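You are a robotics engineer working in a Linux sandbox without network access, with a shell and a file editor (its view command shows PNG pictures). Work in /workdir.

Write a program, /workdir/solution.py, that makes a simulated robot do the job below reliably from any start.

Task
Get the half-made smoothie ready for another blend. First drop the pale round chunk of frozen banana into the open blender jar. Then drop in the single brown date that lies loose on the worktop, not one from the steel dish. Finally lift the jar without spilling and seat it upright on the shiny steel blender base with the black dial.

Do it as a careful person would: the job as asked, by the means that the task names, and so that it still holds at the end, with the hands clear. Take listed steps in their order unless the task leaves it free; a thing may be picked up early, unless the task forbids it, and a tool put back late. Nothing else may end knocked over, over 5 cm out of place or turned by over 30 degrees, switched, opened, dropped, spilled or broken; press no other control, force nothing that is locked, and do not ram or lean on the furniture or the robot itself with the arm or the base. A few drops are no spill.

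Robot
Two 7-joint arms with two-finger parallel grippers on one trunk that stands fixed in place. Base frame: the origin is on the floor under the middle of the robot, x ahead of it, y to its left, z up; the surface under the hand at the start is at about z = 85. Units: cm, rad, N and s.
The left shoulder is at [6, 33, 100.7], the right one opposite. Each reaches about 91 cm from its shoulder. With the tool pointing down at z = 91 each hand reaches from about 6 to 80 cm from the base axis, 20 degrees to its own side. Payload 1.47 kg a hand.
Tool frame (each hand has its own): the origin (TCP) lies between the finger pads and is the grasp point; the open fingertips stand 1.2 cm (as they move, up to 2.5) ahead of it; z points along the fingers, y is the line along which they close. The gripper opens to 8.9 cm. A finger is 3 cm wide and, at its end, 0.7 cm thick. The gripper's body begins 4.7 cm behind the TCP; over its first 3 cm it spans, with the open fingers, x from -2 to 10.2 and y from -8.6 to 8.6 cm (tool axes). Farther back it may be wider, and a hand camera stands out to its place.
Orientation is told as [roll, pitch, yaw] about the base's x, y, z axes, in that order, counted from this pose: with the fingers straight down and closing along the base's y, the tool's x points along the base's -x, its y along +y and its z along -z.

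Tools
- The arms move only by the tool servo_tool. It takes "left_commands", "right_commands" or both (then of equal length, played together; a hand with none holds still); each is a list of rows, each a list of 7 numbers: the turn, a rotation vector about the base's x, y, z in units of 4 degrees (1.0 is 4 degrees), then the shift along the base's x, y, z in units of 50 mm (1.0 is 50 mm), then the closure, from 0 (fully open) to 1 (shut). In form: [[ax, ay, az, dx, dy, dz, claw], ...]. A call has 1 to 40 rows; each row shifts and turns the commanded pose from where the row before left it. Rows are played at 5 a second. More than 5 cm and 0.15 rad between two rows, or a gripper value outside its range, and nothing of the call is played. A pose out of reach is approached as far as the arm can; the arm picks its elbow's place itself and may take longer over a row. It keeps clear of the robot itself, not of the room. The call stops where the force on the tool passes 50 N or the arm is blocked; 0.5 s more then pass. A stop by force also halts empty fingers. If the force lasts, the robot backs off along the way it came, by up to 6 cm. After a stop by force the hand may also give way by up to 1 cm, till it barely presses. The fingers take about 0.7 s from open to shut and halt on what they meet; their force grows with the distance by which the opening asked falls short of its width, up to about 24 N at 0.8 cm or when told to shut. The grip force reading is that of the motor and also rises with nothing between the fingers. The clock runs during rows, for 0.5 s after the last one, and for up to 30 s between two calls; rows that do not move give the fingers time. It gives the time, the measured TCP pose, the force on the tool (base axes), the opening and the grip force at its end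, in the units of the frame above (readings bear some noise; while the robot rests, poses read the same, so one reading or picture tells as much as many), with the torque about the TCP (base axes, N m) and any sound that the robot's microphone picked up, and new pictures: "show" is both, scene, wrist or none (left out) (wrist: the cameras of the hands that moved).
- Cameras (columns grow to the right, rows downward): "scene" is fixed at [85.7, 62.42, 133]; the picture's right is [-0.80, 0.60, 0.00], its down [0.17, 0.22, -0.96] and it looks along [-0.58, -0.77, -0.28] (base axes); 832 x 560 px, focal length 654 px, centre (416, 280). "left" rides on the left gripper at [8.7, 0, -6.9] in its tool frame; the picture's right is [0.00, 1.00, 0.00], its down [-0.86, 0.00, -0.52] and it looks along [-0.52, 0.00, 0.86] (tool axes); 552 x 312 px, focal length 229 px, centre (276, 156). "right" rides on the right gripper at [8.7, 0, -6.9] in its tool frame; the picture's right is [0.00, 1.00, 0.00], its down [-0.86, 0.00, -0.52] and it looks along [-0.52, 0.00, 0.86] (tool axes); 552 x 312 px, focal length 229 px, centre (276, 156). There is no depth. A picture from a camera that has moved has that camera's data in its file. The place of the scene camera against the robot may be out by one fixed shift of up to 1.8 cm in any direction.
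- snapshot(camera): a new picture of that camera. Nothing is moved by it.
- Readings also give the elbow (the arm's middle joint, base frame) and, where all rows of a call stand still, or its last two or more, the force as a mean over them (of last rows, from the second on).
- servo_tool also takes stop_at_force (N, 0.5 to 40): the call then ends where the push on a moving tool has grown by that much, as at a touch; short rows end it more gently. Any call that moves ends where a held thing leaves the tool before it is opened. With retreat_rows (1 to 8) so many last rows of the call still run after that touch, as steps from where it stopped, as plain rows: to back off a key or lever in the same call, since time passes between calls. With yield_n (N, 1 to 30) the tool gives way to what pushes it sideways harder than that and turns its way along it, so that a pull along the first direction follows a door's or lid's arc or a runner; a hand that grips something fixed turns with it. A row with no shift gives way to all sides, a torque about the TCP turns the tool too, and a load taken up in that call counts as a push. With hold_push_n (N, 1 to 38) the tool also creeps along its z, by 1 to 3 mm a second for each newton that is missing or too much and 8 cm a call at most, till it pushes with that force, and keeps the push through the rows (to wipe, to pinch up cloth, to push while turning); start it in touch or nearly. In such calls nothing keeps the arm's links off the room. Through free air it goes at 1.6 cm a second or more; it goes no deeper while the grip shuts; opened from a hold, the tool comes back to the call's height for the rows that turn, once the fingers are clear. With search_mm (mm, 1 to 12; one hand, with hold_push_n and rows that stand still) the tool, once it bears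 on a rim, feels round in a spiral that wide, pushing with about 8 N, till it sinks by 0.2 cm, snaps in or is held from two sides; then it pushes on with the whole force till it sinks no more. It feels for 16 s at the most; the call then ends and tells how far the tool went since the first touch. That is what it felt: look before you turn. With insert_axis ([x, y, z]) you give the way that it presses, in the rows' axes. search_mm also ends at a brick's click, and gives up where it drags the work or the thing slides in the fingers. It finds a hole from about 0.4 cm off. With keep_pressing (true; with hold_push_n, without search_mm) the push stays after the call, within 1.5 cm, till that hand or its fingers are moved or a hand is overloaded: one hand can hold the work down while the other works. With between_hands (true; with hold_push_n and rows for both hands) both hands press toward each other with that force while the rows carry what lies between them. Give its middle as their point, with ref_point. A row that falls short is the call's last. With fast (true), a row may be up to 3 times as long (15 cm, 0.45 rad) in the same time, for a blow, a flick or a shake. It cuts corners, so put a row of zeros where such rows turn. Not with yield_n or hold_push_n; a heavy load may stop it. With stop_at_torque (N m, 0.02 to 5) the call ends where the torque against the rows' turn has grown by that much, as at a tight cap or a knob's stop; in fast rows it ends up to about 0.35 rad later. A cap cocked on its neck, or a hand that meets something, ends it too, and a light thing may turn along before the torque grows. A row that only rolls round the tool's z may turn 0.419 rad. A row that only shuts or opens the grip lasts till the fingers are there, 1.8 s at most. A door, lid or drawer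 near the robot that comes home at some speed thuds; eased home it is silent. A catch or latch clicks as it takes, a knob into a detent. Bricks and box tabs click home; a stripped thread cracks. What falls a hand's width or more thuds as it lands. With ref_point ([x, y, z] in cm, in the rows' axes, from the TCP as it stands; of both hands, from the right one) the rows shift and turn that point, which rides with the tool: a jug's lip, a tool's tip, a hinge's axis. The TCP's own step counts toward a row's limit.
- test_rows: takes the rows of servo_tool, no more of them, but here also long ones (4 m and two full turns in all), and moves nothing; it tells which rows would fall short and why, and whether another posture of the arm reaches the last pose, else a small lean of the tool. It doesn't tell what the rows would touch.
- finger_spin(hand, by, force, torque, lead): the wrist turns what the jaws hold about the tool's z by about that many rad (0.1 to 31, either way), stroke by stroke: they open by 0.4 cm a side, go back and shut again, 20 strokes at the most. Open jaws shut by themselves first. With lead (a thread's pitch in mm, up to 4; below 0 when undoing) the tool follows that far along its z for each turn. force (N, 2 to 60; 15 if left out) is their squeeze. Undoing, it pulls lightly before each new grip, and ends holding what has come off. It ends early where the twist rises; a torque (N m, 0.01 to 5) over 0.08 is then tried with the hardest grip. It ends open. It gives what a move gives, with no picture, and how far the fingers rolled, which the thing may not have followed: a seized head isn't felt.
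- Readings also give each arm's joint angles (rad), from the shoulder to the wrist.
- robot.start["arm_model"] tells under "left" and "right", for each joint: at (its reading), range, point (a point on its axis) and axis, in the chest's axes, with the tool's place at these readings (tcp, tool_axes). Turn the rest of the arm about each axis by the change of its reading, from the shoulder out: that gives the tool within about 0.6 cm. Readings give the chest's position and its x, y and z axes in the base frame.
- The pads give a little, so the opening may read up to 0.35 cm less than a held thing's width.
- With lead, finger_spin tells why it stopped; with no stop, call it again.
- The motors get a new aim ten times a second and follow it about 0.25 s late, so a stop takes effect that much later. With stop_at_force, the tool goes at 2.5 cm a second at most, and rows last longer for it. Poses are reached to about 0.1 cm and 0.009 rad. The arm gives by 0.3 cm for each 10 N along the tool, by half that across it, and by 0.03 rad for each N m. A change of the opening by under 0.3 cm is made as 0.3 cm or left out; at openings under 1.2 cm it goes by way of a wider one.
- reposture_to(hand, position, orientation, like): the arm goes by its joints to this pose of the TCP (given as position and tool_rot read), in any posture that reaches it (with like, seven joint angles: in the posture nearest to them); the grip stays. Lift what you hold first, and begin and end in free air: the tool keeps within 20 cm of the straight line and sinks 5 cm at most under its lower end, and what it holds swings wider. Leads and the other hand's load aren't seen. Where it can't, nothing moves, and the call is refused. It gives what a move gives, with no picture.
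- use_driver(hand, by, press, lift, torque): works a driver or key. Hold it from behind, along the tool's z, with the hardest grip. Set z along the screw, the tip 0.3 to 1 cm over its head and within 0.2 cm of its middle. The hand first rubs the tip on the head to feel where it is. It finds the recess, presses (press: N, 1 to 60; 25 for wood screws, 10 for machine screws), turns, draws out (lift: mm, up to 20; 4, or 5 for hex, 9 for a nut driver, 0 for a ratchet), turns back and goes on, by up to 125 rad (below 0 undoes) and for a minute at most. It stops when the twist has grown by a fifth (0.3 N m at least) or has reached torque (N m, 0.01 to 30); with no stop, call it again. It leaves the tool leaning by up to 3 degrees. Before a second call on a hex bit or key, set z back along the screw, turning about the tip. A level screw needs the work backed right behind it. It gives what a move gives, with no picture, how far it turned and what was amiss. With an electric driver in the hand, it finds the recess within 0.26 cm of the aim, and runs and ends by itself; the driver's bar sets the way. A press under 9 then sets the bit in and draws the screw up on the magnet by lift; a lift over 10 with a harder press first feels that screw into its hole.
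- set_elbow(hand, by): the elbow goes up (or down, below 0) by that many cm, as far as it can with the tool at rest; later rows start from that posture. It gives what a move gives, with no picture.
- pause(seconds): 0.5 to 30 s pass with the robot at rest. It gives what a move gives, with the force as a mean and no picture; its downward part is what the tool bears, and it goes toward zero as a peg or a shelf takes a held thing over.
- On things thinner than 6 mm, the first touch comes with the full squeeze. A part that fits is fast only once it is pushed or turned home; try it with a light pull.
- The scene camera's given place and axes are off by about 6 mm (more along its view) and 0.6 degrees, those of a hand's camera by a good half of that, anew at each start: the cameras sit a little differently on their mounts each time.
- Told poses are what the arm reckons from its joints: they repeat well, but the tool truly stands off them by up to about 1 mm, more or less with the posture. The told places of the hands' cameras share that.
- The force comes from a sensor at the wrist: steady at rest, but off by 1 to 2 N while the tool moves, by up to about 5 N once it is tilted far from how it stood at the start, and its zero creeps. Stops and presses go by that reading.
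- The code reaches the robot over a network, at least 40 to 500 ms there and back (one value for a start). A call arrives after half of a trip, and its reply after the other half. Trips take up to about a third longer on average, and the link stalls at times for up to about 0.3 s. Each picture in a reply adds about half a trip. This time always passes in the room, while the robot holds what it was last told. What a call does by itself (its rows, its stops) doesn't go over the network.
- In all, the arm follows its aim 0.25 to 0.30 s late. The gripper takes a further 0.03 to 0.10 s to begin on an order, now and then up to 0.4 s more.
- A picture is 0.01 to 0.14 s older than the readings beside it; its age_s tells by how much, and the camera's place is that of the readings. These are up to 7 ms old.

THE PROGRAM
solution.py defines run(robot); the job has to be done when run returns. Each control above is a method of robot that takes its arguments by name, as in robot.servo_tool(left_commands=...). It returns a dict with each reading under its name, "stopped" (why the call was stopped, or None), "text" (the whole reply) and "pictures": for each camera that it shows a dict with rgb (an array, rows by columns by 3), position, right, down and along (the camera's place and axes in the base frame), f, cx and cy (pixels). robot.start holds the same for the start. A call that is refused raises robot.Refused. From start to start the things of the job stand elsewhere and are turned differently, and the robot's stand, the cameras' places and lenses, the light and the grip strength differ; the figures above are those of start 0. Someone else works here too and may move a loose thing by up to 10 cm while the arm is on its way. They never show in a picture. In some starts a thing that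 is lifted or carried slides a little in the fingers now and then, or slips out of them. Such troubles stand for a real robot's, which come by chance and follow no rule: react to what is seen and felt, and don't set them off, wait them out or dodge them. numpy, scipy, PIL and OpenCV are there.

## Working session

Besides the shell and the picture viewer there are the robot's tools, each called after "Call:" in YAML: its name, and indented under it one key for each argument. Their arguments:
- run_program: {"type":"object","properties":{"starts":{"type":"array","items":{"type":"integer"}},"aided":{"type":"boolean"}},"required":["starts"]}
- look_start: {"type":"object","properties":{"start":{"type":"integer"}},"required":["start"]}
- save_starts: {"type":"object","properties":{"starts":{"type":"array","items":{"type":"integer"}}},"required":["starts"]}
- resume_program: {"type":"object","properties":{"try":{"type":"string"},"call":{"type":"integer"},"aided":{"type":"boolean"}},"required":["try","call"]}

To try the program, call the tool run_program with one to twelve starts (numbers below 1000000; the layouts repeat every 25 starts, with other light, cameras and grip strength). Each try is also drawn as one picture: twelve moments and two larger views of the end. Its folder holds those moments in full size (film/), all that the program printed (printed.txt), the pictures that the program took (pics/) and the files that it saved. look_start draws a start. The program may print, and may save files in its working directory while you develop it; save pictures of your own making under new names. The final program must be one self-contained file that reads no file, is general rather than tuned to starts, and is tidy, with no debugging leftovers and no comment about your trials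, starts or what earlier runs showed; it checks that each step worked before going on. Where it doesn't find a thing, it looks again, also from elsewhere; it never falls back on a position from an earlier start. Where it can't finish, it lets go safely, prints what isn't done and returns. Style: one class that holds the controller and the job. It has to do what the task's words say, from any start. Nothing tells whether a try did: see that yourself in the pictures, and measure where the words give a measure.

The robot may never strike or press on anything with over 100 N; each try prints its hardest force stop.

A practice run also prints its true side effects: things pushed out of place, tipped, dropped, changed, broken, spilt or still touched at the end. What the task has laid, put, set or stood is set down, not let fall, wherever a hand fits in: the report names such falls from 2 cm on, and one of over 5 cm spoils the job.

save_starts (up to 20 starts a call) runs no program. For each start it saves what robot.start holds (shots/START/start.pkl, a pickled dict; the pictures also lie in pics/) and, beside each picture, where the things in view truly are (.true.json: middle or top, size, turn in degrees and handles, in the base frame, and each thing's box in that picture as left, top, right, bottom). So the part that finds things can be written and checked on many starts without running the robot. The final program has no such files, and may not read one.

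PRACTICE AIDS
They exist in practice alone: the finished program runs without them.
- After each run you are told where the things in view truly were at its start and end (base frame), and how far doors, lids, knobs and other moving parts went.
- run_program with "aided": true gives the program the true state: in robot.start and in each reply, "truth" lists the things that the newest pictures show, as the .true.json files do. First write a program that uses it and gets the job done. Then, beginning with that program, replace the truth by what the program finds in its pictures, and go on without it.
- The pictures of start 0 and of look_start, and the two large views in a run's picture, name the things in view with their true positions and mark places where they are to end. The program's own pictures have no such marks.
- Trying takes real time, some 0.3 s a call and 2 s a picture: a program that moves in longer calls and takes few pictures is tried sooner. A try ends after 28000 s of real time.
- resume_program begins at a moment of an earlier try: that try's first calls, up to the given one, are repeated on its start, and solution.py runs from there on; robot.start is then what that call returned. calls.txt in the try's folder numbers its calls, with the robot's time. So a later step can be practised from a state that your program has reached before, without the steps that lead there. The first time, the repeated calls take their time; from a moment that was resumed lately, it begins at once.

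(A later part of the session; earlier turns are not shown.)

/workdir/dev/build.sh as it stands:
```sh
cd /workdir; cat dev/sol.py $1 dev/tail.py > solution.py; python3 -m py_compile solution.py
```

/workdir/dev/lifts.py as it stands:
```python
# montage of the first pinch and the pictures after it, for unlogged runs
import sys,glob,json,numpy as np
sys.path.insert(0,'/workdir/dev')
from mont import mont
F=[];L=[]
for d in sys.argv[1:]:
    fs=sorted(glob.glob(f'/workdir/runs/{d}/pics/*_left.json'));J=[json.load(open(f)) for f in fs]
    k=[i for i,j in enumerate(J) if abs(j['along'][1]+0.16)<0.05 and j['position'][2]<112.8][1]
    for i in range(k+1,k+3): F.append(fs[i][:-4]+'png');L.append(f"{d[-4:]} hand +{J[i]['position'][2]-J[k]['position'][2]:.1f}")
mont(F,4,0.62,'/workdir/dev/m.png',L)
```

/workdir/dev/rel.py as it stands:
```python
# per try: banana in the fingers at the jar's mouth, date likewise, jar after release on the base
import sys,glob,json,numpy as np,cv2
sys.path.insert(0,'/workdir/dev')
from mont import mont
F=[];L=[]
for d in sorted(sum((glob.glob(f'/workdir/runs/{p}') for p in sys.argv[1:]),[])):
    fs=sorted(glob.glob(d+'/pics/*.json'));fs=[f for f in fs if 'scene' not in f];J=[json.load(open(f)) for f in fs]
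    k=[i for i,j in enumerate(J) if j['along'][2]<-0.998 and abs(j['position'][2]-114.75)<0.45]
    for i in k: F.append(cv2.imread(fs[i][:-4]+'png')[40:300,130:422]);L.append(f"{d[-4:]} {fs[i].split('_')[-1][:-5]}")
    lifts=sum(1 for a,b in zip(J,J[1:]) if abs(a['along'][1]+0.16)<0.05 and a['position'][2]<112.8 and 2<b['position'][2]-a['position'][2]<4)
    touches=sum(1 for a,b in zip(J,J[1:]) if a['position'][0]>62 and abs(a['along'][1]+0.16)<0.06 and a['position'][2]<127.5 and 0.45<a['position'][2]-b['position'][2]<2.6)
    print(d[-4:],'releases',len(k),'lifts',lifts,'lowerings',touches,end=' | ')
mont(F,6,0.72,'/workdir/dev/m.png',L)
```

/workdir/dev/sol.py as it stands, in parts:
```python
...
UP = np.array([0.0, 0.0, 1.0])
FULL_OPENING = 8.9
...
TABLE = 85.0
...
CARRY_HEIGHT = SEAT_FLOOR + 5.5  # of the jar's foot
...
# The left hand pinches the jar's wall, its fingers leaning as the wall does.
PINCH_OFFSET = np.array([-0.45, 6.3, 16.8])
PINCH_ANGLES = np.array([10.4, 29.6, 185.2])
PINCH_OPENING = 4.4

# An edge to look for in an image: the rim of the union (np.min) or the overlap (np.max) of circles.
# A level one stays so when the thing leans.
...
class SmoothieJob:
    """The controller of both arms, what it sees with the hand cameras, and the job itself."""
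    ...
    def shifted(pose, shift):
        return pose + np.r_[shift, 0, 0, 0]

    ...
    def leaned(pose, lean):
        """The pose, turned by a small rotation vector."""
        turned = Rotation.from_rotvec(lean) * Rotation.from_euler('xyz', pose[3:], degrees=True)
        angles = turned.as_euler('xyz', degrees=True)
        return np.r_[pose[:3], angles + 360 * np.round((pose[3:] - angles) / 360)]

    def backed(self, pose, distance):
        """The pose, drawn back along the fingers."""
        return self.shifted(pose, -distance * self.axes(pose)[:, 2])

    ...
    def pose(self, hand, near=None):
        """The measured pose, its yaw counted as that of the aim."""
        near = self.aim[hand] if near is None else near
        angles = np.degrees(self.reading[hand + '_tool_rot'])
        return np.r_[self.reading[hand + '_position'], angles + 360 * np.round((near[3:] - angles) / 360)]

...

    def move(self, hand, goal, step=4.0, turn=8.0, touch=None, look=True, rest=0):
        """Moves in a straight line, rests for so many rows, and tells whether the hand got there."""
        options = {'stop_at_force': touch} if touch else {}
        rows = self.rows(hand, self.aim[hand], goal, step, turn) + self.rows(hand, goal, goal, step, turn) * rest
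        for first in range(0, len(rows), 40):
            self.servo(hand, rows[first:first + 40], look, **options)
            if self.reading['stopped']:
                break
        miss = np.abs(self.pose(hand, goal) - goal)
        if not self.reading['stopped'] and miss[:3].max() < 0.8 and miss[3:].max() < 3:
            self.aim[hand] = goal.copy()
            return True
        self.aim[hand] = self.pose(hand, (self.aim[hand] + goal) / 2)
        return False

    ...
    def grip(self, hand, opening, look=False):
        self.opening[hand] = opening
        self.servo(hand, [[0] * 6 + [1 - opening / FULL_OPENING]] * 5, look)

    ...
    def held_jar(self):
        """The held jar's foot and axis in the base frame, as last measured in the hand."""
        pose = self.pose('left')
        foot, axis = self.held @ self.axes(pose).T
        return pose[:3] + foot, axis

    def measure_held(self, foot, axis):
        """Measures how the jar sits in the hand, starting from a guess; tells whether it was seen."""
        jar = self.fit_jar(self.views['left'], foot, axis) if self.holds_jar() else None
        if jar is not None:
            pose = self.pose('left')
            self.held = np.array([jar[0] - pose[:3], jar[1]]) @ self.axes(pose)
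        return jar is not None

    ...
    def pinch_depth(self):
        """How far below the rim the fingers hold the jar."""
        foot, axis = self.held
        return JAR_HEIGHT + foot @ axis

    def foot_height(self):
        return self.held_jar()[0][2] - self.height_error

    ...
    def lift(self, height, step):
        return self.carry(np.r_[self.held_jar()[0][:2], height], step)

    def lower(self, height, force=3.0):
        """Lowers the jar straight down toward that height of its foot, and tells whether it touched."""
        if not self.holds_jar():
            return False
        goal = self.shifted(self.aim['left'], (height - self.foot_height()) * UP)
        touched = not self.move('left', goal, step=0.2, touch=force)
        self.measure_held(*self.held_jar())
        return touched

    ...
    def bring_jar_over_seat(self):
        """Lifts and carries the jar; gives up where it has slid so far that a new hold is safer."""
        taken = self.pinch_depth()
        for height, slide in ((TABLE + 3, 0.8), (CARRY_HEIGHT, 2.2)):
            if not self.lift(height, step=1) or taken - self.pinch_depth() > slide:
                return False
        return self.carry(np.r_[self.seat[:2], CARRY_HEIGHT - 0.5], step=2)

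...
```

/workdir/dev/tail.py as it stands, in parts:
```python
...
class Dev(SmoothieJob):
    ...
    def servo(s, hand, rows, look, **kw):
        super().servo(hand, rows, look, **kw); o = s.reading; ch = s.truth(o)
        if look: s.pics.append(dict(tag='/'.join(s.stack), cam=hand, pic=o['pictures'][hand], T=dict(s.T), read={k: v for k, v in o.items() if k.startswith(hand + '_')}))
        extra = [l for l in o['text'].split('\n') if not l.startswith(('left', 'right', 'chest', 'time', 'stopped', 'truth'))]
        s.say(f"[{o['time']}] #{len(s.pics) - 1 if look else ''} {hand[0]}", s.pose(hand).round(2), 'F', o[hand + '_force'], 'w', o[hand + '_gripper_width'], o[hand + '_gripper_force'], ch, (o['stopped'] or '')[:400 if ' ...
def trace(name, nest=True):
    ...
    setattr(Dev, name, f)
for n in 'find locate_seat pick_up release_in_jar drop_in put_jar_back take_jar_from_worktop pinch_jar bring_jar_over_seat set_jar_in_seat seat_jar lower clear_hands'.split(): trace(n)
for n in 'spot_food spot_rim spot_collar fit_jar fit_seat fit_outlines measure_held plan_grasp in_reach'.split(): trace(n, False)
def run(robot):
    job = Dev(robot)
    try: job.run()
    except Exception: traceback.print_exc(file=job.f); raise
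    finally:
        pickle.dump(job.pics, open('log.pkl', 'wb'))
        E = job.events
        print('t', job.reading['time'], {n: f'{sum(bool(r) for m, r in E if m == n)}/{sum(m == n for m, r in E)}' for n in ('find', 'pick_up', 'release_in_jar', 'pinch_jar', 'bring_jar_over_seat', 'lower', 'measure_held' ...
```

```bash
cd /workdir
python3 - <<'E'
s=open('dev/sol.py').read()
def rep(old,new):
    global s
    assert s.count(old)==1,old
    s=s.replace(old,new)
rep("PINCH_OFFSET = np.array([-0.45, 6.3, 16.8])","PINCH_OFFSET = np.array([-0.45, 6.2, 16.1])")
rep("PINCH_OPENING = 4.4\n","PINCH_OPENING = 4.4\nSWING = 0.15  # N m, the loss of torque that tells of the jar swinging in the fingers\n")
rep('''    def move(self, hand, goal, step=4.0, turn=8.0, touch=None, look=True, rest=0):
        """Moves in a straight line, rests for so many rows, and tells whether the hand got there."""
        options = {'stop_at_force': touch} if touch else {}
''','''    def move(self, hand, goal, step=4.0, turn=8.0, touch=None, look=True, rest=0, **options):
        """Moves in a straight line, rests for so many rows, and tells whether the hand got there."""
        if touch:
            options['stop_at_force'] = touch
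''')
rep('''    def lower(self, height, force=3.0):''','''    def hoist(self, height):
        """Lifts the hanging jar, and tells whether it stayed put in the fingers.

        The hand rolls a little the way the jar's weight turns it, so that the move halts when that torque is lost.
        """
        goal = self.shifted(self.leaned(self.aim['left'], [0.015, 0, 0]), (height - self.foot_height()) * UP)
        steady = self.move('left', goal, step=1, stop_at_torque=SWING)
        return self.measure_held(*self.held_jar()) and steady

    def lower(self, height, force=3.0):''')
rep('''        for height, slide in ((TABLE + 3, 0.8), (CARRY_HEIGHT, 2.2)):
            if not self.lift(height, step=1) or taken - self.pinch_depth() > slide:
                return False
''','''        if not self.lift(TABLE + 3, step=1) or taken - self.pinch_depth() > 0.8:
            return False
        if not self.hoist(CARRY_HEIGHT) or taken - self.pinch_depth() > 2.2:
            return False
''')
open('dev/sol.py','w').write(s)
t=open('dev/tail.py').read()
t=t.replace("seat_jar lower clear_hands","seat_jar lower hoist clear_hands").replace("'F', o[hand + '_force'],","'F', o[hand + '_force'], 'T', o[hand + '_wrist_torque'],").replace("'bring_jar_over_seat', 'lower'","'bring_jar_over_seat', 'hoist', 'lower'")
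open('dev/tail.py','w').write(t)
E
sh dev/build.sh
```

```text
(no output)
```

Call:
resume_program:
  try: "026_start1048"
  call: 1
  aided: true

```text
start 1048: the program ran to its end; ended at 174 s after 52 calls; force stops 0; side effects: none; picture: runs/028_start1048/film.png
truly, at the start (base frame, cm): frozen banana chunk middle [52.4, 33.7, 86.2], turned 1.0 degrees; blender jar middle [40.5, 15.3, 94.4], turned -30.0 degrees; pitted date middle [50.5, -21.6, 85.8], turned 142.0 degrees; blender seat top [68.8, 6.9, 97.4], turned -90.0 degrees
truly, at the end (base frame, cm): blender jar middle [68.7, 6.9, 106.8], turned -30.0 degrees; plastic milk jug middle [66.1, 35.5, 92.5], turned 120.0 degrees; tall glass middle [64.0, 48.0, 91.8], turned -90.0 degrees
truly, parts that move: blender drive coupling turns from 0 (shut) to 360 (open) degrees: 0 at the start, 0 to 0 on the way, 0 at the end; blender speed dial turns from 0 (shut) to 100 (open) degrees: 0 at the start, 0 to 0 on the way, 0 at the end; microwave door turns from 0 (shut) to 100 (open) degrees: 0 at the start, 0 to 0 on the way, 0 at the end; food processor dial turns from 0 (shut) to 60 (open) degrees: 0 at the start, 0 to 0 on the way, 0 at the end
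Done: the banana and the date are in the jar, and the jar is seated on its base.
t 173.3 {'find': '4/4', 'pick_up': '2/2', 'release_in_jar': '2/2', 'pinch_jar': '1/1', 'bring_jar_over_seat': '1/1', 'hoist': '1/1', 'lower': '1/1', 'measure_held': '8/8'}
```

```bash
cd /workdir && sed -n '/> bring_jar/,/< set_jar_in/p' runs/028_start1048/log.txt | cut -c1-220
```

```text
  > bring_jar_over_seat ()
   [141.9] #30 l [ 40.06  21.56 104.03   9.68  29.22 185.19] F [0.5, 0.0, -7.7] T [0.38, 0.13, -0.02] w 0.68 27.8  J[40.5, 15.5, 97.2] t1 y-30.0  
   < measure_held True foot [40.29 15.91 87.95] tilt [ 0.34 -1.06] rim_t [ 1.33  6.31 -1.67] ax_t [ 28.29   9.24 -48.96]
   > hoist (102.90)
    [146.4] #31 l [ 40.04  21.58 119.     9.51  29.22 184.9 ] F [0.3, -0.2, -8.0] T [0.46, 0.06, 0.02] w 0.68 27.8  J[40.5, 15.5, 112.2] t1 y-30.0  
    < measure_held True foot [ 40.15  15.84 102.88] tilt [ 0.83 -1.  ] rim_t [ 1.37  6.36 -1.6 ] ax_t [ 28.73   9.03 -48.74]
   < hoist True 
   [150.9] #32 l [ 68.3   12.99 118.49  10.71  30.02 185.53] F [0.0, 0.5, -6.2] T [0.32, 0.07, -0.05] w 0.68 27.4  J[68.8, 6.8, 111.8] t1 y-30.0  
   < measure_held True foot [ 68.71   7.29 102.55] tilt [-0.33 -0.68] rim_t [ 1.37  6.29 -1.7 ] ax_t [ 28.44   9.68 -48.79]
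  < bring_jar_over_seat True 
  > set_jar_in_seat ()
   [154.4] #33 l [ 68.2   13.   115.2   11.    29.68 185.59] F [0.1, 0.4, -7.9] T [0.38, 0.06, -0.02] w 0.68 27.5  J[68.7, 6.8, 108.5] t0 y-30.0  
   < measure_held True foot [68.53  6.94 99.19] tilt [0.12 0.01] rim_t [ 1.37  6.41 -1.57] ax_t [ 28.59   9.27 -48.78]
   [157.3] #34 l [ 68.3   13.03 115.45  11.    29.68 185.59] F [0.1, -0.1, -7.7] T [0.45, 0.07, 0.01] w 0.68 27.8  J[68.8, 6.8, 108.7] t0 y-30.0  
   < measure_held True foot [68.66  6.99 99.42] tilt [0.07 0.03] rim_t [ 1.38  6.38 -1.55] ax_t [ 28.55   9.25 -48.81]
   [160.3] #35 l [ 68.21  13.08 115.38  11.    29.68 185.59] F [0.2, 0.1, -7.5] T [0.43, 0.11, -0.01] w 0.68 27.5  J[68.7, 6.9, 108.7] t0 y-30.0  
   < measure_held True foot [68.55  7.07 99.39] tilt [0.01 0.02] rim_t [ 1.36  6.36 -1.61] ax_t [ 28.5    9.26 -48.83]
   > lower (96.70)
    [164.5] #36 l [ 68.16  13.12 113.48  11.12  29.68 185.71] F [0.7, 0.1, -5.0] T [0.41, 0.05, 0.03] w 0.68 27.6  J[68.7, 6.9, 106.8] t1 y-30.0 stopped in row 13  
    < measure_held True foot [68.52  7.11 97.52] tilt [0.08 0.06] rim_t [ 1.4   6.36 -1.61] ax_t [ 28.56   9.32 -48.79]
   < lower True 
  < set_jar_in_seat True 
```

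Call:
run_program:
  starts: [2000,2001,2002,2003,2004,2005,2006,2007,2008,2009,2010,2011]
  aided: true

```text
start 2000: the program ran to its end; ended at 174 s after 54 calls; force stops 0; side effects: none; picture: runs/029_start2000/film.png
truly, at the start (base frame, cm): frozen banana chunk middle [34.3, 20.9, 86.2], turned 88.0 degrees; blender jar middle [47.2, 12.4, 94.4], turned 128.0 degrees; pitted date middle [51.4, -16.6, 85.8], turned -65.0 degrees; blender seat top [68.8, 11.9, 97.4], turned -90.0 degrees
truly, at the end (base frame, cm): blender jar middle [68.7, 11.9, 106.8], turned 123.0 degrees; plastic milk jug middle [66.1, 40.5, 92.5], turned 120.0 degrees
truly, parts that move: blender drive coupling turns from 0 (shut) to 360 (open) degrees: 0 at the start, 0 to 0 on the way, 0 at the end; blender speed dial turns from 0 (shut) to 100 (open) degrees: 0 at the start, 0 to 0 on the way, 0 at the end; microwave door turns from 0 (shut) to 100 (open) degrees: 0 at the start, 0 to 0 on the way, 0 at the end
Done: the banana and the date are in the jar, and the jar is seated on its base.
t 173.5 {'find': '4/4', 'pick_up': '2/2', 'release_in_jar': '2/2', 'pinch_jar': '1/1', 'bring_jar_over_seat': '1/1', 'hoist': '1/1', 'lower': '1/1', 'measure_held': '7/7'}

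start 2001: the program ran to its end; ended at 146 s after 50 calls; force stops 0; side effects: none; picture: runs/029_start2001/film.png
truly, at the start (base frame, cm): frozen banana chunk middle [51.0, 24.2, 86.2], turned 141.0 degrees; blender jar middle [45.9, -4.4, 94.4], turned 45.0 degrees; pitted date middle [53.8, -34.8, 85.8], turned 0.0 degrees; blender seat top [68.8, 11.9, 97.4], turned -90.0 degrees; blender drive coupling middle [68.8, 11.9, 96.8], turned to 0.0 degrees (shut 0.0, open 360.0); blender speed dial middle [61.7, 7.1, 89.0], turned to 0.0 degrees (shut 0.0, open 100.0); blender base middle [68.8, 11.9, 91.9], turned -90.0 degrees
truly, at the end (base frame, cm): blender jar middle [68.7, 11.9, 106.8], turned 44.0 degrees; plastic milk jug middle [66.1, 40.5, 92.5], turned 120.0 degrees
truly, parts that move: blender drive coupling turns from 0 (shut) to 360 (open) degrees: 0 at the start, 0 to 0 on the way, 0 at the end; blender speed dial turns from 0 (shut) to 100 (open) degrees: 0 at the start, 0 to 0 on the way, 0 at the end; microwave power dial turns from 0 (shut) to 180 (open) degrees: 180 at the start, 180 to 180 on the way, 180 at the end; microwave door turns from 0 (shut) to 100 (open) degrees: 0 at the start, 0 to 0 on the way, 0 at the end; microwave timer dial turns from 0 (shut) to 300 (open) degrees: 0 at the start, 0 to 0 on the way, 0 at the end; food processor dial turns from 0 (shut) to 60 (open) degrees: 0 at the start, 0 to 0 on the way, 0 at the end
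Done: the banana and the date are in the jar, and the jar is seated on its base.
t 145.9 {'find': '4/4', 'pick_up': '2/2', 'release_in_jar': '2/2', 'pinch_jar': '1/1', 'bring_jar_over_seat': '1/1', 'hoist': '1/1', 'lower': '1/1', 'measure_held': '6/6'}

start 2002: the program ran to its end; ended at 160 s after 49 calls; force stops 0; side effects: none; picture: runs/029_start2002/film.png
truly, at the start (base frame, cm): frozen banana chunk middle [59.2, 31.8, 86.2], turned 103.0 degrees; blender jar middle [44.3, -3.7, 94.4], turned -18.0 degrees; pitted date middle [56.5, -34.4, 85.8], turned -70.0 degrees; blender seat top [73.8, 6.9, 97.4], turned -90.0 degrees
truly, at the end (base frame, cm): blender jar middle [73.7, 6.9, 106.8], turned -19.0 degrees; blender seat top [73.8, 6.9, 97.4], turned -90.0 degrees
truly, parts that move: blender drive coupling turns from 0 (shut) to 360 (open) degrees: 0 at the start, 0 to 0 on the way, -0 at the end; blender speed dial turns from 0 (shut) to 100 (open) degrees: 0 at the start, 0 to 0 on the way, 0 at the end; food processor dial turns from 0 (shut) to 60 (open) degrees: 0 at the start, 0 to 0 on the way, 0 at the end; pulse button slides from 0 (shut) to 3 (open) mm: -0 at the start, -0 to -0 on the way, -0 at the end; microwave door turns from 0 (shut) to 100 (open) degrees: 0 at the start, 0 to 0 on the way, 0 at the end; microwave power dial turns from 0 (shut) to 180 (open) degrees: 180 at the start, 180 to 180 on the way, 180 at the end; microwave timer dial turns from 0 (shut) to 300 (open) degrees: 0 at the start, 0 to 0 on the way, 0 at the end; right cupboard door turns from 0 (shut) to 108 (open) degrees: 0 at the start, 0 to 0 on the way, 0 at the end
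Done: the banana and the date are in the jar, and the jar is seated on its base.
t 159.4 {'find': '4/4', 'pick_up': '2/2', 'release_in_jar': '2/2', 'pinch_jar': '1/1', 'bring_jar_over_seat': '1/1', 'hoist': '1/1', 'lower': '1/1', 'measure_held': '6/6'}

start 2003: the program ran to its end; ended at 169 s after 52 calls; force stops 0; side effects: none; picture: runs/029_start2003/film.png
truly, at the start (base frame, cm): frozen banana chunk middle [58.2, 52.6, 86.2], turned 9.0 degrees; blender jar middle [51.6, 11.0, 94.4], turned 128.0 degrees; pitted date middle [50.4, -8.9, 85.8], turned 17.0 degrees; blender seat top [73.8, 6.9, 97.4], turned -90.0 degrees
truly, at the end (base frame, cm): blender jar middle [73.7, 6.8, 106.8], turned 122.0 degrees
truly, parts that move: blender drive coupling turns from 0 (shut) to 360 (open) degrees: 0 at the start, 0 to 0 on the way, 0 at the end; blender speed dial turns from 0 (shut) to 100 (open) degrees: 0 at the start, 0 to 0 on the way, 0 at the end; kitchen scale tare button slides from 0 (shut) to 2 (open) mm: -0 at the start, -0 to -0 on the way, -0 at the end; third drawer slides from 0 (shut) to 475 (open) mm: 0 at the start, 0 to 0 on the way, 0 at the end; right cupboard door turns from 0 (shut) to 108 (open) degrees: 0 at the start, 0 to 0 on the way, 0 at the end
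Done: the banana and the date are in the jar, and the jar is seated on its base.
t 169.2 {'find': '4/4', 'pick_up': '2/2', 'release_in_jar': '2/2', 'pinch_jar': '1/1', 'bring_jar_over_seat': '1/1', 'hoist': '1/1', 'lower': '1/1', 'measure_held': '8/8'}

start 2004: the program ran to its end; ended at 149 s after 53 calls; force stops 0; side effects: none; picture: runs/029_start2004/film.png
truly, at the start (base frame, cm): frozen banana chunk middle [44.7, 36.5, 86.2], turned -47.0 degrees; blender jar middle [40.7, 12.4, 94.4], turned -125.0 degrees; pitted date middle [36.5, -14.1, 85.8], turned 130.0 degrees; blender seat top [68.8, 6.9, 97.4], turned -90.0 degrees
truly, at the end (base frame, cm): blender jar middle [68.7, 6.9, 106.8], turned -121.0 degrees; blender seat top [68.8, 6.9, 97.4], turned -90.0 degrees; plastic milk jug middle [66.1, 35.5, 92.5], turned 120.0 degrees; tall glass middle [64.0, 48.0, 91.8], turned -90.0 degrees
truly, parts that move: blender drive coupling turns from 0 (shut) to 360 (open) degrees: 0 at the start, 0 to 0 on the way, 0 at the end; blender speed dial turns from 0 (shut) to 100 (open) degrees: 0 at the start, 0 to 0 on the way, 0 at the end
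Done: the banana and the date are in the jar, and the jar is seated on its base.
t 148.7 {'find': '4/4', 'pick_up': '2/2', 'release_in_jar': '2/2', 'pinch_jar': '1/1', 'bring_jar_over_seat': '1/1', 'hoist': '1/1', 'lower': '1/1', 'measure_held': '8/8'}

start 2005: the program ran to its end; ended at 144 s after 49 calls; force stops 0; side effects: none; picture: runs/029_start2005/film.png
truly, at the start (base frame, cm): frozen banana chunk middle [36.0, 18.0, 86.2], turned 85.0 degrees; blender jar middle [54.3, -17.2, 94.4], turned -72.0 degrees; pitted date middle [35.9, -18.6, 85.8], turned -84.0 degrees; blender seat top [68.8, 1.9, 97.4], turned -90.0 degrees; blender drive coupling middle [68.8, 1.9, 96.8], turned to 0.0 degrees (shut 0.0, open 360.0)
truly, at the end (base frame, cm): blender jar middle [68.8, 2.1, 106.8], turned -70.0 degrees; blender seat top [68.8, 1.9, 97.4], turned -90.0 degrees; plastic milk jug middle [66.1, 30.5, 92.5], turned 120.0 degrees; tall glass middle [64.0, 43.0, 91.8], turned -90.0 degrees
truly, parts that move: blender drive coupling turns from 0 (shut) to 360 (open) degrees: 0 at the start, 0 to 0 on the way, 0 at the end; blender speed dial turns from 0 (shut) to 100 (open) degrees: 0 at the start, 0 to 0 on the way, 0 at the end; microwave door turns from 0 (shut) to 100 (open) degrees: 0 at the start, 0 to 0 on the way, 0 at the end; right cupboard door turns from 0 (shut) to 108 (open) degrees: 0 at the start, 0 to 0 on the way, 0 at the end; food processor dial turns from 0 (shut) to 60 (open) degrees: 0 at the start, 0 to 0 on the way, 0 at the end
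Done: the banana and the date are in the jar, and the jar is seated on its base.
t 144.2 {'find': '4/4', 'pick_up': '2/2', 'release_in_jar': '2/2', 'pinch_jar': '1/1', 'bring_jar_over_seat': '1/1', 'hoist': '1/1', 'lower': '1/1', 'measure_held': '6/6'}

start 2006: the program ran to its end; ended at 173 s after 60 calls; force stops 0; side effects: none; picture: runs/029_start2006/film.png
truly, at the start (base frame, cm): frozen banana chunk middle [52.6, 14.2, 86.2], turned -73.0 degrees; blender jar middle [39.3, 2.4, 94.4], turned 55.0 degrees; pitted date middle [53.6, -46.4, 85.8], turned -94.0 degrees; blender seat top [68.8, 6.9, 97.4], turned -90.0 degrees
truly, at the end (base frame, cm): blender jar middle [68.7, 7.1, 106.8], turned 60.0 degrees; plastic milk jug middle [66.1, 35.5, 92.5], turned 120.0 degrees; tall glass middle [64.0, 48.0, 91.8], turned -90.0 degrees
truly, parts that move: blender drive coupling turns from 0 (shut) to 360 (open) degrees: 0 at the start, 0 to 0 on the way, 0 at the end; blender speed dial turns from 0 (shut) to 100 (open) degrees: 0 at the start, 0 to 0 on the way, 0 at the end; microwave door turns from 0 (shut) to 100 (open) degrees: 0 at the start, 0 to 0 on the way, 0 at the end; food processor dial turns from 0 (shut) to 60 (open) degrees: 0 at the start, 0 to 0 on the way, 0 at the end
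Done: the banana and the date are in the jar, and the jar is seated on its base.
t 173.2 {'find': '5/5', 'pick_up': '2/2', 'release_in_jar': '2/2', 'pinch_jar': '2/2', 'bring_jar_over_seat': '1/2', 'hoist': '1/1', 'lower': '2/2', 'measure_held': '9/9'}

start 2007: the program ran to its end; ended at 152 s after 56 calls; force stops 0; side effects: none; picture: runs/029_start2007/film.png
truly, at the start (base frame, cm): frozen banana chunk middle [38.8, 23.7, 86.2], turned -158.0 degrees; blender jar middle [40.0, 5.3, 94.4], turned 157.0 degrees; pitted date middle [53.0, -11.7, 85.8], turned 14.0 degrees; blender seat top [68.8, 11.9, 97.4], turned -90.0 degrees
truly, at the end (base frame, cm): blender jar middle [68.8, 11.9, 106.8], turned 158.0 degrees; plastic milk jug middle [66.1, 40.5, 92.5], turned 120.0 degrees
truly, parts that move: blender drive coupling turns from 0 (shut) to 360 (open) degrees: 0 at the start, 0 to 0 on the way, -0 at the end; blender speed dial turns from 0 (shut) to 100 (open) degrees: 0 at the start, 0 to 0 on the way, 0 at the end; microwave door turns from 0 (shut) to 100 (open) degrees: 0 at the start, 0 to 0 on the way, 0 at the end; food processor dial turns from 0 (shut) to 60 (open) degrees: 0 at the start, 0 to 0 on the way, 0 at the end
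Done: the banana and the date are in the jar, and the jar is seated on its base.
t 152.2 {'find': '4/4', 'pick_up': '2/2', 'release_in_jar': '2/2', 'pinch_jar': '1/1', 'bring_jar_over_seat': '1/1', 'hoist': '1/1', 'lower': '1/1', 'measure_held': '7/7'}

start 2008: the program ran to its end; ended at 165 s after 53 calls; force stops 0; side effects: none; picture: runs/029_start2008/film.png
truly, at the start (base frame, cm): frozen banana chunk middle [36.7, 24.6, 86.2], turned 87.0 degrees; blender jar middle [46.2, 10.5, 94.4], turned -113.0 degrees; pitted date middle [55.2, -24.4, 85.8], turned -147.0 degrees; blender seat top [68.8, 11.9, 97.4], turned -90.0 degrees
truly, at the end (base frame, cm): blender jar middle [68.8, 11.9, 106.8], turned -114.0 degrees; plastic milk jug middle [66.1, 40.5, 92.5], turned 120.0 degrees
truly, parts that move: blender drive coupling turns from 0 (shut) to 360 (open) degrees: 0 at the start, 0 to 0 on the way, 0 at the end; blender speed dial turns from 0 (shut) to 100 (open) degrees: 0 at the start, 0 to 0 on the way, 0 at the end; microwave door turns from 0 (shut) to 100 (open) degrees: 0 at the start, 0 to 0 on the way, 0 at the end; microwave timer dial turns from 0 (shut) to 300 (open) degrees: 0 at the start, 0 to 0 on the way, 0 at the end
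Done: the banana and the date are in the jar, and the jar is seated on its base.
t 164.5 {'find': '4/4', 'pick_up': '2/2', 'release_in_jar': '2/2', 'pinch_jar': '1/1', 'bring_jar_over_seat': '1/1', 'hoist': '1/1', 'lower': '1/1', 'measure_held': '6/6'}

start 2009: the program ran to its end; ended at 163 s after 53 calls; force stops 0; side effects: none; picture: runs/029_start2009/film.png
truly, at the start (base frame, cm): frozen banana chunk middle [47.9, 28.0, 86.2], turned -167.0 degrees; blender jar middle [44.7, -5.2, 94.4], turned 7.0 degrees; pitted date middle [39.3, -29.3, 85.8], turned -19.0 degrees; blender seat top [73.8, 16.9, 97.4], turned -90.0 degrees
truly, at the end (base frame, cm): blender jar middle [73.7, 16.8, 106.8], turned 8.0 degrees; blender seat top [73.8, 16.9, 97.4], turned -90.0 degrees
truly, parts that move: blender speed dial turns from 0 (shut) to 100 (open) degrees: 0 at the start, 0 to 0 on the way, 0 at the end; blender drive coupling turns from 0 (shut) to 360 (open) degrees: 0 at the start, 0 to 0 on the way, -0 at the end; left cupboard door turns from 0 (shut) to 108 (open) degrees: 0 at the start, 0 to 0 on the way, 0 at the end; right cupboard door turns from 0 (shut) to 108 (open) degrees: 0 at the start, 0 to 0 on the way, 0 at the end; food processor dial turns from 0 (shut) to 60 (open) degrees: 0 at the start, 0 to 0 on the way, 0 at the end
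Done: the banana and the date are in the jar, and the jar is seated on its base.
t 163.0 {'find': '4/4', 'pick_up': '2/2', 'release_in_jar': '2/2', 'pinch_jar': '1/1', 'bring_jar_over_seat': '1/1', 'hoist': '1/1', 'lower': '1/1', 'measure_held': '8/8'}

start 2010: the program ran to its end; ended at 144 s after 53 calls; force stops 0; side effects: none; picture: runs/029_start2010/film.png
truly, at the start (base frame, cm): frozen banana chunk middle [39.4, 30.7, 86.2], turned -122.0 degrees; blender jar middle [50.5, 5.9, 94.4], turned 170.0 degrees; pitted date middle [40.0, -21.2, 85.8], turned -122.0 degrees; blender seat top [73.8, 6.9, 97.4], turned -90.0 degrees
truly, at the end (base frame, cm): blender jar middle [73.8, 7.1, 106.8], turned 171.0 degrees
truly, parts that move: blender drive coupling turns from 0 (shut) to 360 (open) degrees: 0 at the start, 0 to 0 on the way, 0 at the end; blender speed dial turns from 0 (shut) to 100 (open) degrees: 0 at the start, 0 to 0 on the way, 0 at the end; left cupboard door turns from 0 (shut) to 108 (open) degrees: 0 at the start, 0 to 0 on the way, 0 at the end; right cupboard door turns from 0 (shut) to 108 (open) degrees: 0 at the start, 0 to 0 on the way, 0 at the end
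Done: the banana and the date are in the jar, and the jar is seated on its base.
t 144.3 {'find': '4/4', 'pick_up': '2/2', 'release_in_jar': '2/2', 'pinch_jar': '1/1', 'bring_jar_over_seat': '1/1', 'hoist': '1/1', 'lower': '1/1', 'measure_held': '7/7'}

start 2011: the program ran to its end; ended at 155 s after 51 calls; force stops 0; side effects: none; picture: runs/029_start2011/film.png
truly, at the start (base frame, cm): frozen banana chunk middle [57.2, 46.3, 86.2], turned -88.0 degrees; blender jar middle [43.0, 4.4, 94.4], turned -98.0 degrees; pitted date middle [55.5, -35.5, 85.8], turned -13.0 degrees; blender seat top [73.8, 11.9, 97.4], turned -90.0 degrees
truly, at the end (base frame, cm): blender jar middle [73.8, 12.0, 106.8], turned -99.0 degrees
truly, parts that move: blender speed dial turns from 0 (shut) to 100 (open) degrees: 0 at the start, 0 to 0 on the way, 0 at the end; blender drive coupling turns from 0 (shut) to 360 (open) degrees: 0 at the start, 0 to 0 on the way, 0 at the end; food processor dial turns from 0 (shut) to 60 (open) degrees: 0 at the start, 0 to 0 on the way, 0 at the end; pulse button slides from 0 (shut) to 3 (open) mm: -0 at the start, -0 to -0 on the way, -0 at the end; microwave power dial turns from 0 (shut) to 180 (open) degrees: 180 at the start, 180 to 180 on the way, 180 at the end; microwave door turns from 0 (shut) to 100 (open) degrees: 0 at the start, 0 to 0 on the way, 0 at the end; microwave timer dial turns from 0 (shut) to 300 (open) degrees: 0 at the start, 0 to 0 on the way, 0 at the end; right cupboard door turns from 0 (shut) to 108 (open) degrees: 0 at the start, 0 to 0 on the way, 0 at the end
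Done: the banana and the date are in the jar, and the jar is seated on its base.
t 155.1 {'find': '4/4', 'pick_up': '2/2', 'release_in_jar': '2/2', 'pinch_jar': '1/1', 'bring_jar_over_seat': '1/1', 'hoist': '1/1', 'lower': '1/1', 'measure_held': '7/7'}
```

```bash
cd /workdir && cp dev/sol_v3.py solution.py; python3 dev/stat.py '029*' | cut -c1-200; for f in $(grep -l 'hoist False' runs/029*/log.txt); do echo == $f; grep -m1 -A9 '> hoist' $f | cut -c1-250; done
```

```text
029_start2000 slide 0.3/1deg z103 t11 bring; slide 0.4/1deg z99 t14 set_j
029_start2001 
029_start2002 slide 0.3/2deg z88 t2 bring; slide 0.2/2deg z103 t7 hoist
029_start2003 
029_start2004 slide 0.3/1deg z99 t14 set_j
029_start2005 
029_start2006 slide 1.7/0deg z86 t2 bring
029_start2007 
029_start2008 
029_start2009 
029_start2010 slide 0.5/1deg z102 t6 hoist
029_start2011 slide 0.3/1deg z103 t6 hoist; slide 0.5/1deg z99 t13 set_j
```

```bash
cd /workdir; cat > dev/x5.py <<'E'

# fault injection (dev only): the fingers loosen once, early in the main lift
_servo = SmoothieJob.servo
def servo(self, hand, rows, look, **options):
    if 'stop_at_torque' in options and not getattr(self, 'injected', False):
        self.injected = True
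        rows = [list(r) for r in rows]
        for r in rows[1:]: r[6] = 1 - 1.25 / FULL_OPENING
    _servo(self, hand, rows, look, **options)
SmoothieJob.servo = servo
E
sh dev/build.sh dev/x5.py
```

```text
(no output)
```

Call:
run_program:
  starts: [2001,2005]
  aided: true

```text
start 2001: the program ran to its end; ended at 182 s after 63 calls; force stops 0; side effects: none; picture: runs/030_start2001/film.png
truly, at the start (base frame, cm): frozen banana chunk middle [51.0, 24.2, 86.2], turned 141.0 degrees; blender jar middle [45.9, -4.4, 94.4], turned 45.0 degrees; pitted date middle [53.8, -34.8, 85.8], turned 0.0 degrees; blender seat top [68.8, 11.9, 97.4], turned -90.0 degrees; blender drive coupling middle [68.8, 11.9, 96.8], turned to 0.0 degrees (shut 0.0, open 360.0); blender speed dial middle [61.7, 7.1, 89.0], turned to 0.0 degrees (shut 0.0, open 100.0); blender base middle [68.8, 11.9, 91.9], turned -90.0 degrees
truly, at the end (base frame, cm): blender jar middle [68.8, 12.0, 106.8], turned 45.0 degrees; plastic milk jug middle [66.1, 40.5, 92.5], turned 120.0 degrees
truly, parts that move: blender drive coupling turns from 0 (shut) to 360 (open) degrees: 0 at the start, 0 to 0 on the way, 0 at the end; blender speed dial turns from 0 (shut) to 100 (open) degrees: 0 at the start, 0 to 0 on the way, 0 at the end; microwave power dial turns from 0 (shut) to 180 (open) degrees: 180 at the start, 180 to 180 on the way, 180 at the end; microwave door turns from 0 (shut) to 100 (open) degrees: 0 at the start, 0 to 0 on the way, 0 at the end; microwave timer dial turns from 0 (shut) to 300 (open) degrees: 0 at the start, 0 to 0 on the way, 0 at the end; food processor dial turns from 0 (shut) to 60 (open) degrees: 0 at the start, 0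 to 0 on the way, 0 at the end
The jar slipped out of the fingers; some smoothie may have been spilt.
Done: the banana and the date are in the jar, and the jar is seated on its base.
t 181.9 {'find': '5/5', 'pick_up': '2/2', 'release_in_jar': '2/2', 'pinch_jar': '2/2', 'bring_jar_over_seat': '1/2', 'hoist': '1/2', 'lower': '1/2', 'measure_held': '11/13'}

start 2005: the program ran to its end; ended at 178 s after 60 calls; force stops 0; side effects: none; picture: runs/030_start2005/film.png
truly, at the start (base frame, cm): frozen banana chunk middle [36.0, 18.0, 86.2], turned 85.0 degrees; blender jar middle [54.3, -17.2, 94.4], turned -72.0 degrees; pitted date middle [35.9, -18.6, 85.8], turned -84.0 degrees; blender seat top [68.8, 1.9, 97.4], turned -90.0 degrees; blender drive coupling middle [68.8, 1.9, 96.8], turned to 0.0 degrees (shut 0.0, open 360.0)
truly, at the end (base frame, cm): blender jar middle [68.7, 2.0, 106.8], turned -67.0 degrees; blender seat top [68.8, 1.9, 97.4], turned -90.0 degrees; tall glass middle [64.0, 43.0, 91.8], turned -90.0 degrees; plastic milk jug middle [66.1, 30.5, 92.5], turned 120.0 degrees
truly, parts that move: blender drive coupling turns from 0 (shut) to 360 (open) degrees: 0 at the start, 0 to 0 on the way, -0 at the end; blender speed dial turns from 0 (shut) to 100 (open) degrees: 0 at the start, 0 to 0 on the way, 0 at the end; microwave door turns from 0 (shut) to 100 (open) degrees: 0 at the start, 0 to 0 on the way, 0 at the end; right cupboard door turns from 0 (shut) to 108 (open) degrees: 0 at the start, 0 to 0 on the way, 0 at the end; food processor dial turns from 0 (shut) to 60 (open) degrees: 0 at the start, 0 to 0 on the way, 0 at the end
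The jar slipped out of the fingers; some smoothie may have been spilt.
Done: the banana and the date are in the jar, and the jar is seated on its base.
t 177.4 {'find': '5/5', 'pick_up': '2/2', 'release_in_jar': '2/2', 'pinch_jar': '2/2', 'bring_jar_over_seat': '1/2', 'hoist': '1/2', 'lower': '1/2', 'measure_held': '9/11'}
```

```bash
cd /workdir && cp dev/sol_v3.py solution.py; for f in runs/030*/log.txt; do echo == $f; grep -m1 -B2 -A12 '> hoist' $f | cut -c1-330; done
```

```text
== runs/030_start2001/log.txt
   [122.7] #30 l [ 45.5    1.53 103.76   9.68  29.62 185.19] F [-0.2, 1.1, -7.0] T [0.33, 0.0, -0.07] w 0.65 28.1  J[45.9, -4.5, 97.3] t1 y45.0  
   < measure_held True foot [45.4  -5.   87.77] tilt [ 1.64 -0.23] rim_t [ 0.78  6.97 -0.68] ax_t [ 29.51   9.04 -48.27]
   > hoist (102.90)
    [126.7] #31 l [ 45.56   1.61 119.03   9.57  29.62 185.02] F [-0.3, 0.8, 0.7] T [-0.07, 0.03, -0.07] w 1.25 0.0  J[45.8, -3.8, 94.4] t0 y46.0  
    < fit_jar None ([0.14, 0.28, 0.3], 44)
    < measure_held False 
   < hoist False 
  < bring_jar_over_seat False 
  > put_jar_back ()
   [132.1] #32 l [ 45.34   1.69 105.91  10.2   31.51 185.31] F [-0.6, 0.5, 0.5] T [-0.04, -0.02, -0.04] w 0.0 20.9   
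   < measure_held False 
   > lower (82.00)
   < lower False 
  < put_jar_back None 
  [133.9] #33 l [ 40.07   3.08 114.38  10.31  31.51 185.42] F [-0.2, 1.1, -0.2] T [-0.12, -0.02, -0.08] w 0.0 20.8   
== runs/030_start2005/log.txt
   [121.4] #29 l [ 53.87 -11.13 103.75  10.66  30.19 185.48] F [-0.3, 0.2, -7.0] T [0.41, 0.01, -0.01] w 0.72 22.9  J[54.3, -17.2, 97.4] t0 y-71.0  
   < measure_held True foot [ 54.47 -17.22  88.07] tilt [-0.4  -0.67] rim_t [ 1.1   6.64 -1.06] ax_t [ 28.26   9.84 -48.86]
   > hoist (102.90)
    [125.8] #30 l [ 53.87 -11.17 118.64  10.08  30.02 184.96] F [-0.2, 0.4, -0.1] T [-0.06, -0.04, -0.03] w 1.2 0.0  J[54.5, -16.5, 94.4] t0 y-69.0  
    < fit_jar None ([0.08, 0.15, 0.29], 44)
    < measure_held False 
   < hoist False 
  < bring_jar_over_seat False 
  > put_jar_back ()
   [131.0] #31 l [ 53.96 -11.28 105.58  11.17  29.68 185.48] F [-0.2, 0.6, 0.0] T [-0.06, -0.03, -0.04] w 0.0 18.8   
   < measure_held False 
   > lower (82.00)
   < lower False 
  < put_jar_back None 
  [132.7] #32 l [ 48.93  -9.72 114.07  11.4   29.91 185.71] F [0.2, 0.7, -0.1] T [-0.08, -0.01, -0.05] w 0.0 18.3   
```

```bash
cd /workdir; grep -n '12[0-9]\.' runs/029_start2001/calls.txt; grep -A2 '> bring_jar' runs/029_start2001/log.txt | cut -c1-150; cat > dev/x6.py <<'E'

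# experiment: when does stop_at_torque fire on a loss of the jar's moment
def test(job):
    job.opening['left'] = 0
    a0 = job.aim['left'].copy()
    for roll in (0.008, -0.008, 0.03, -0.03):
        start = job.leaned(a0, [-roll, 0, 0])
        job.move('left', start, step=0.5, look=False, rest=3)
        t0 = job.reading['left_wrist_torque']
        job.move('left', job.shifted(a0, -3.15 * UP), step=0.4, look=False, rest=4, stop_at_torque=0.15)
        print(roll, 'T', t0, '->', job.reading['left_wrist_torque'], 'F', job.reading['left_force'], 'dz', round(job.pose('left')[2] - a0[2], 2), job.reading['stopped'])
    job.move('left', job.shifted(a0, -3.0 * UP), step=0.4, look=False)
    job.grip('left', PINCH_OPENING)
    job.move('left', job.backed(job.aim['left'], 12), step=2)
SmoothieJob.run = test
E
sh dev/build.sh dev/x6.py
```

```text
42:42 121.1 s servo_tool
43:43 122.8 s servo_tool
44:44 127.5 s servo_tool
  > bring_jar_over_seat ()
   [122.8] #30 l [ 45.32   1.48 103.86  10.2   29.51 185.19] F [-0.8, 0.6, -6.3] T [0.27, 0.05, -0.1] w 0.68 28.1  J[45.7, -4.6, 97.4] t0 y44.0  
   < measure_held True foot [45.58 -5.01 87.93] tilt [ 0.31 -0.06] rim_t [ 0.76  6.88 -0.75] ax_t [ 28.27   9.29 -48.96]
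```

Call:
resume_program:
  try: "029_start2001"
  call: 43
  aided: true

```text
start 2001: the program ran to its end; ended at 150 s after 11 calls; force stops 0; side effects: none; picture: runs/031_start2001/film.png
truly, at the start (base frame, cm): frozen banana chunk middle [51.0, 24.2, 86.2], turned 141.0 degrees; blender jar middle [45.9, -4.4, 94.4], turned 45.0 degrees; pitted date middle [53.8, -34.8, 85.8], turned 0.0 degrees; blender seat top [68.8, 11.9, 97.4], turned -90.0 degrees; blender drive coupling middle [68.8, 11.9, 96.8], turned to 0.0 degrees (shut 0.0, open 360.0); blender speed dial middle [61.7, 7.1, 89.0], turned to 0.0 degrees (shut 0.0, open 100.0); blender base middle [68.8, 11.9, 91.9], turned -90.0 degrees
truly, at the end (base frame, cm): blender jar middle [45.8, -4.5, 94.4], turned 44.0 degrees; blender seat top [68.8, 11.9, 97.4], turned -90.0 degrees; blender speed dial middle [61.7, 7.1, 89.0], turned to 0.0 degrees (shut 0.0, open 100.0); blender drive coupling middle [68.8, 11.9, 96.8], turned to 0.0 degrees (shut 0.0, open 360.0); blender base middle [68.8, 11.9, 91.9], turned -90.0 degrees
truly, parts that move: blender drive coupling turns from 0 (shut) to 360 (open) degrees: 0 at the start, 0 to 0 on the way, 0 at the end; blender speed dial turns from 0 (shut) to 100 (open) degrees: 0 at the start, 0 to 0 on the way, 0 at the end; food processor dial turns from 0 (shut) to 60 (open) degrees: 0 at the start, 0 to 0 on the way, 0 at the end; pulse button slides from 0 (shut) to 3 (open) mm: -0 at the start, -0 to -0 on the way, -0 at the end; left cupboard door turns from 0 (shut) to 108 (open) degrees: 0 at the start, 0 to 0 on the way, 0 at the end; microwave power dial turns from 0 (shut) to 180 (open) degrees: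 180 at the start, 180 to 180 on the way, 180 at the end; microwave door turns from 0 (shut) to 100 (open) degrees: 0 at the start, 0 to 0 on the way, 0 at the end; microwave timer dial turns from 0 (shut) to 300 (open) degrees: 0 at the start, 0 to 0 on the way, 0 at the end
0.008 T [0.38, 0.05, -0.06] -> [0.37, 0.07, -0.06] F [-0.4, 0.8, -6.2] dz -3.11 None
-0.008 T [0.4, 0.05, -0.05] -> [0.36, 0.09, -0.05] F [-0.2, 0.6, -6.2] dz -3.1 None
0.03 T [0.39, 0.06, -0.06] -> [0.36, 0.03, -0.06] F [-0.4, 0.9, -6.9] dz -3.07 None
-0.03 T [0.31, -0.01, -0.07] -> [0.35, 0.02, -0.04] F [-0.3, 0.7, -6.4] dz -3.03 None
t 150.2 {'find': '0/0', 'pick_up': '0/0', 'release_in_jar': '0/0', 'pinch_jar': '0/0', 'bring_jar_over_seat': '0/0', 'hoist': '0/0', 'lower': '0/0', 'measure_held': '0/0'}
```

```bash
cd /workdir && cp dev/sol_v3.py solution.py
```

```text
(no output)
```

```bash
cd /workdir && sed -i 's/-3.15 \* UP/-3.5 * UP/; s/(0.008, -0.008, 0.03, -0.03)/(0.008, -0.008, 0.03, -0.03, 0.08, -0.08)/' dev/x6.py && sh dev/build.sh dev/x6.py
```

```text
(no output)
```

Call:
resume_program:
  try: "029_start2001"
  call: 43
  aided: true

```text
start 2001: the program ran to its end; ended at 162 s after 15 calls; force stops 0; side effects: none; picture: runs/032_start2001/film.png
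truly, at the start (base frame, cm): frozen banana chunk middle [51.0, 24.2, 86.2], turned 141.0 degrees; blender jar middle [45.9, -4.4, 94.4], turned 45.0 degrees; pitted date middle [53.8, -34.8, 85.8], turned 0.0 degrees; blender seat top [68.8, 11.9, 97.4], turned -90.0 degrees; blender drive coupling middle [68.8, 11.9, 96.8], turned to 0.0 degrees (shut 0.0, open 360.0); blender speed dial middle [61.7, 7.1, 89.0], turned to 0.0 degrees (shut 0.0, open 100.0); blender base middle [68.8, 11.9, 91.9], turned -90.0 degrees
truly, at the end (base frame, cm): blender jar middle [45.8, -4.7, 94.4], turned 44.0 degrees; blender seat top [68.8, 11.9, 97.4], turned -90.0 degrees; blender speed dial middle [61.7, 7.1, 89.0], turned to 0.0 degrees (shut 0.0, open 100.0); blender drive coupling middle [68.8, 11.9, 96.8], turned to 0.0 degrees (shut 0.0, open 360.0); blender base middle [68.8, 11.9, 91.9], turned -90.0 degrees
truly, parts that move: blender drive coupling turns from 0 (shut) to 360 (open) degrees: 0 at the start, 0 to 0 on the way, 0 at the end; blender speed dial turns from 0 (shut) to 100 (open) degrees: 0 at the start, 0 to 0 on the way, 0 at the end
0.008 T [0.38, 0.05, -0.06] -> [0.39, 0.13, -0.07] F [-0.8, 1.5, 3.4] dz -3.11 None
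-0.008 T [0.39, 0.01, -0.05] -> [0.28, 0.03, -0.06] F [1.2, 2.0, 3.3] dz -3.09 None
0.03 T [0.42, 0.05, -0.05] -> [0.21, 0.01, -0.04] F [0.5, 0.6, 3.3] dz -3.09 None
-0.03 T [0.33, 0.05, -0.07] -> [0.31, 0.1, -0.09] F [-0.9, 1.4, 3.4] dz -3.1 None
0.08 T [0.46, 0.02, -0.04] -> [0.38, 0.03, -0.04] F [0.4, 1.6, 3.4] dz -3.11 None
-0.08 T [0.32, 0.0, -0.05] -> [0.35, 0.26, -0.06] F [0.0, 2.6, 3.9] dz -3.08 None
t 162.3 {'find': '0/0', 'pick_up': '0/0', 'release_in_jar': '0/0', 'pinch_jar': '0/0', 'bring_jar_over_seat': '0/0', 'hoist': '0/0', 'lower': '0/0', 'measure_held': '0/0'}
```

```bash
cd /workdir && cp dev/sol_v3.py solution.py
```

```text
(no output)
```

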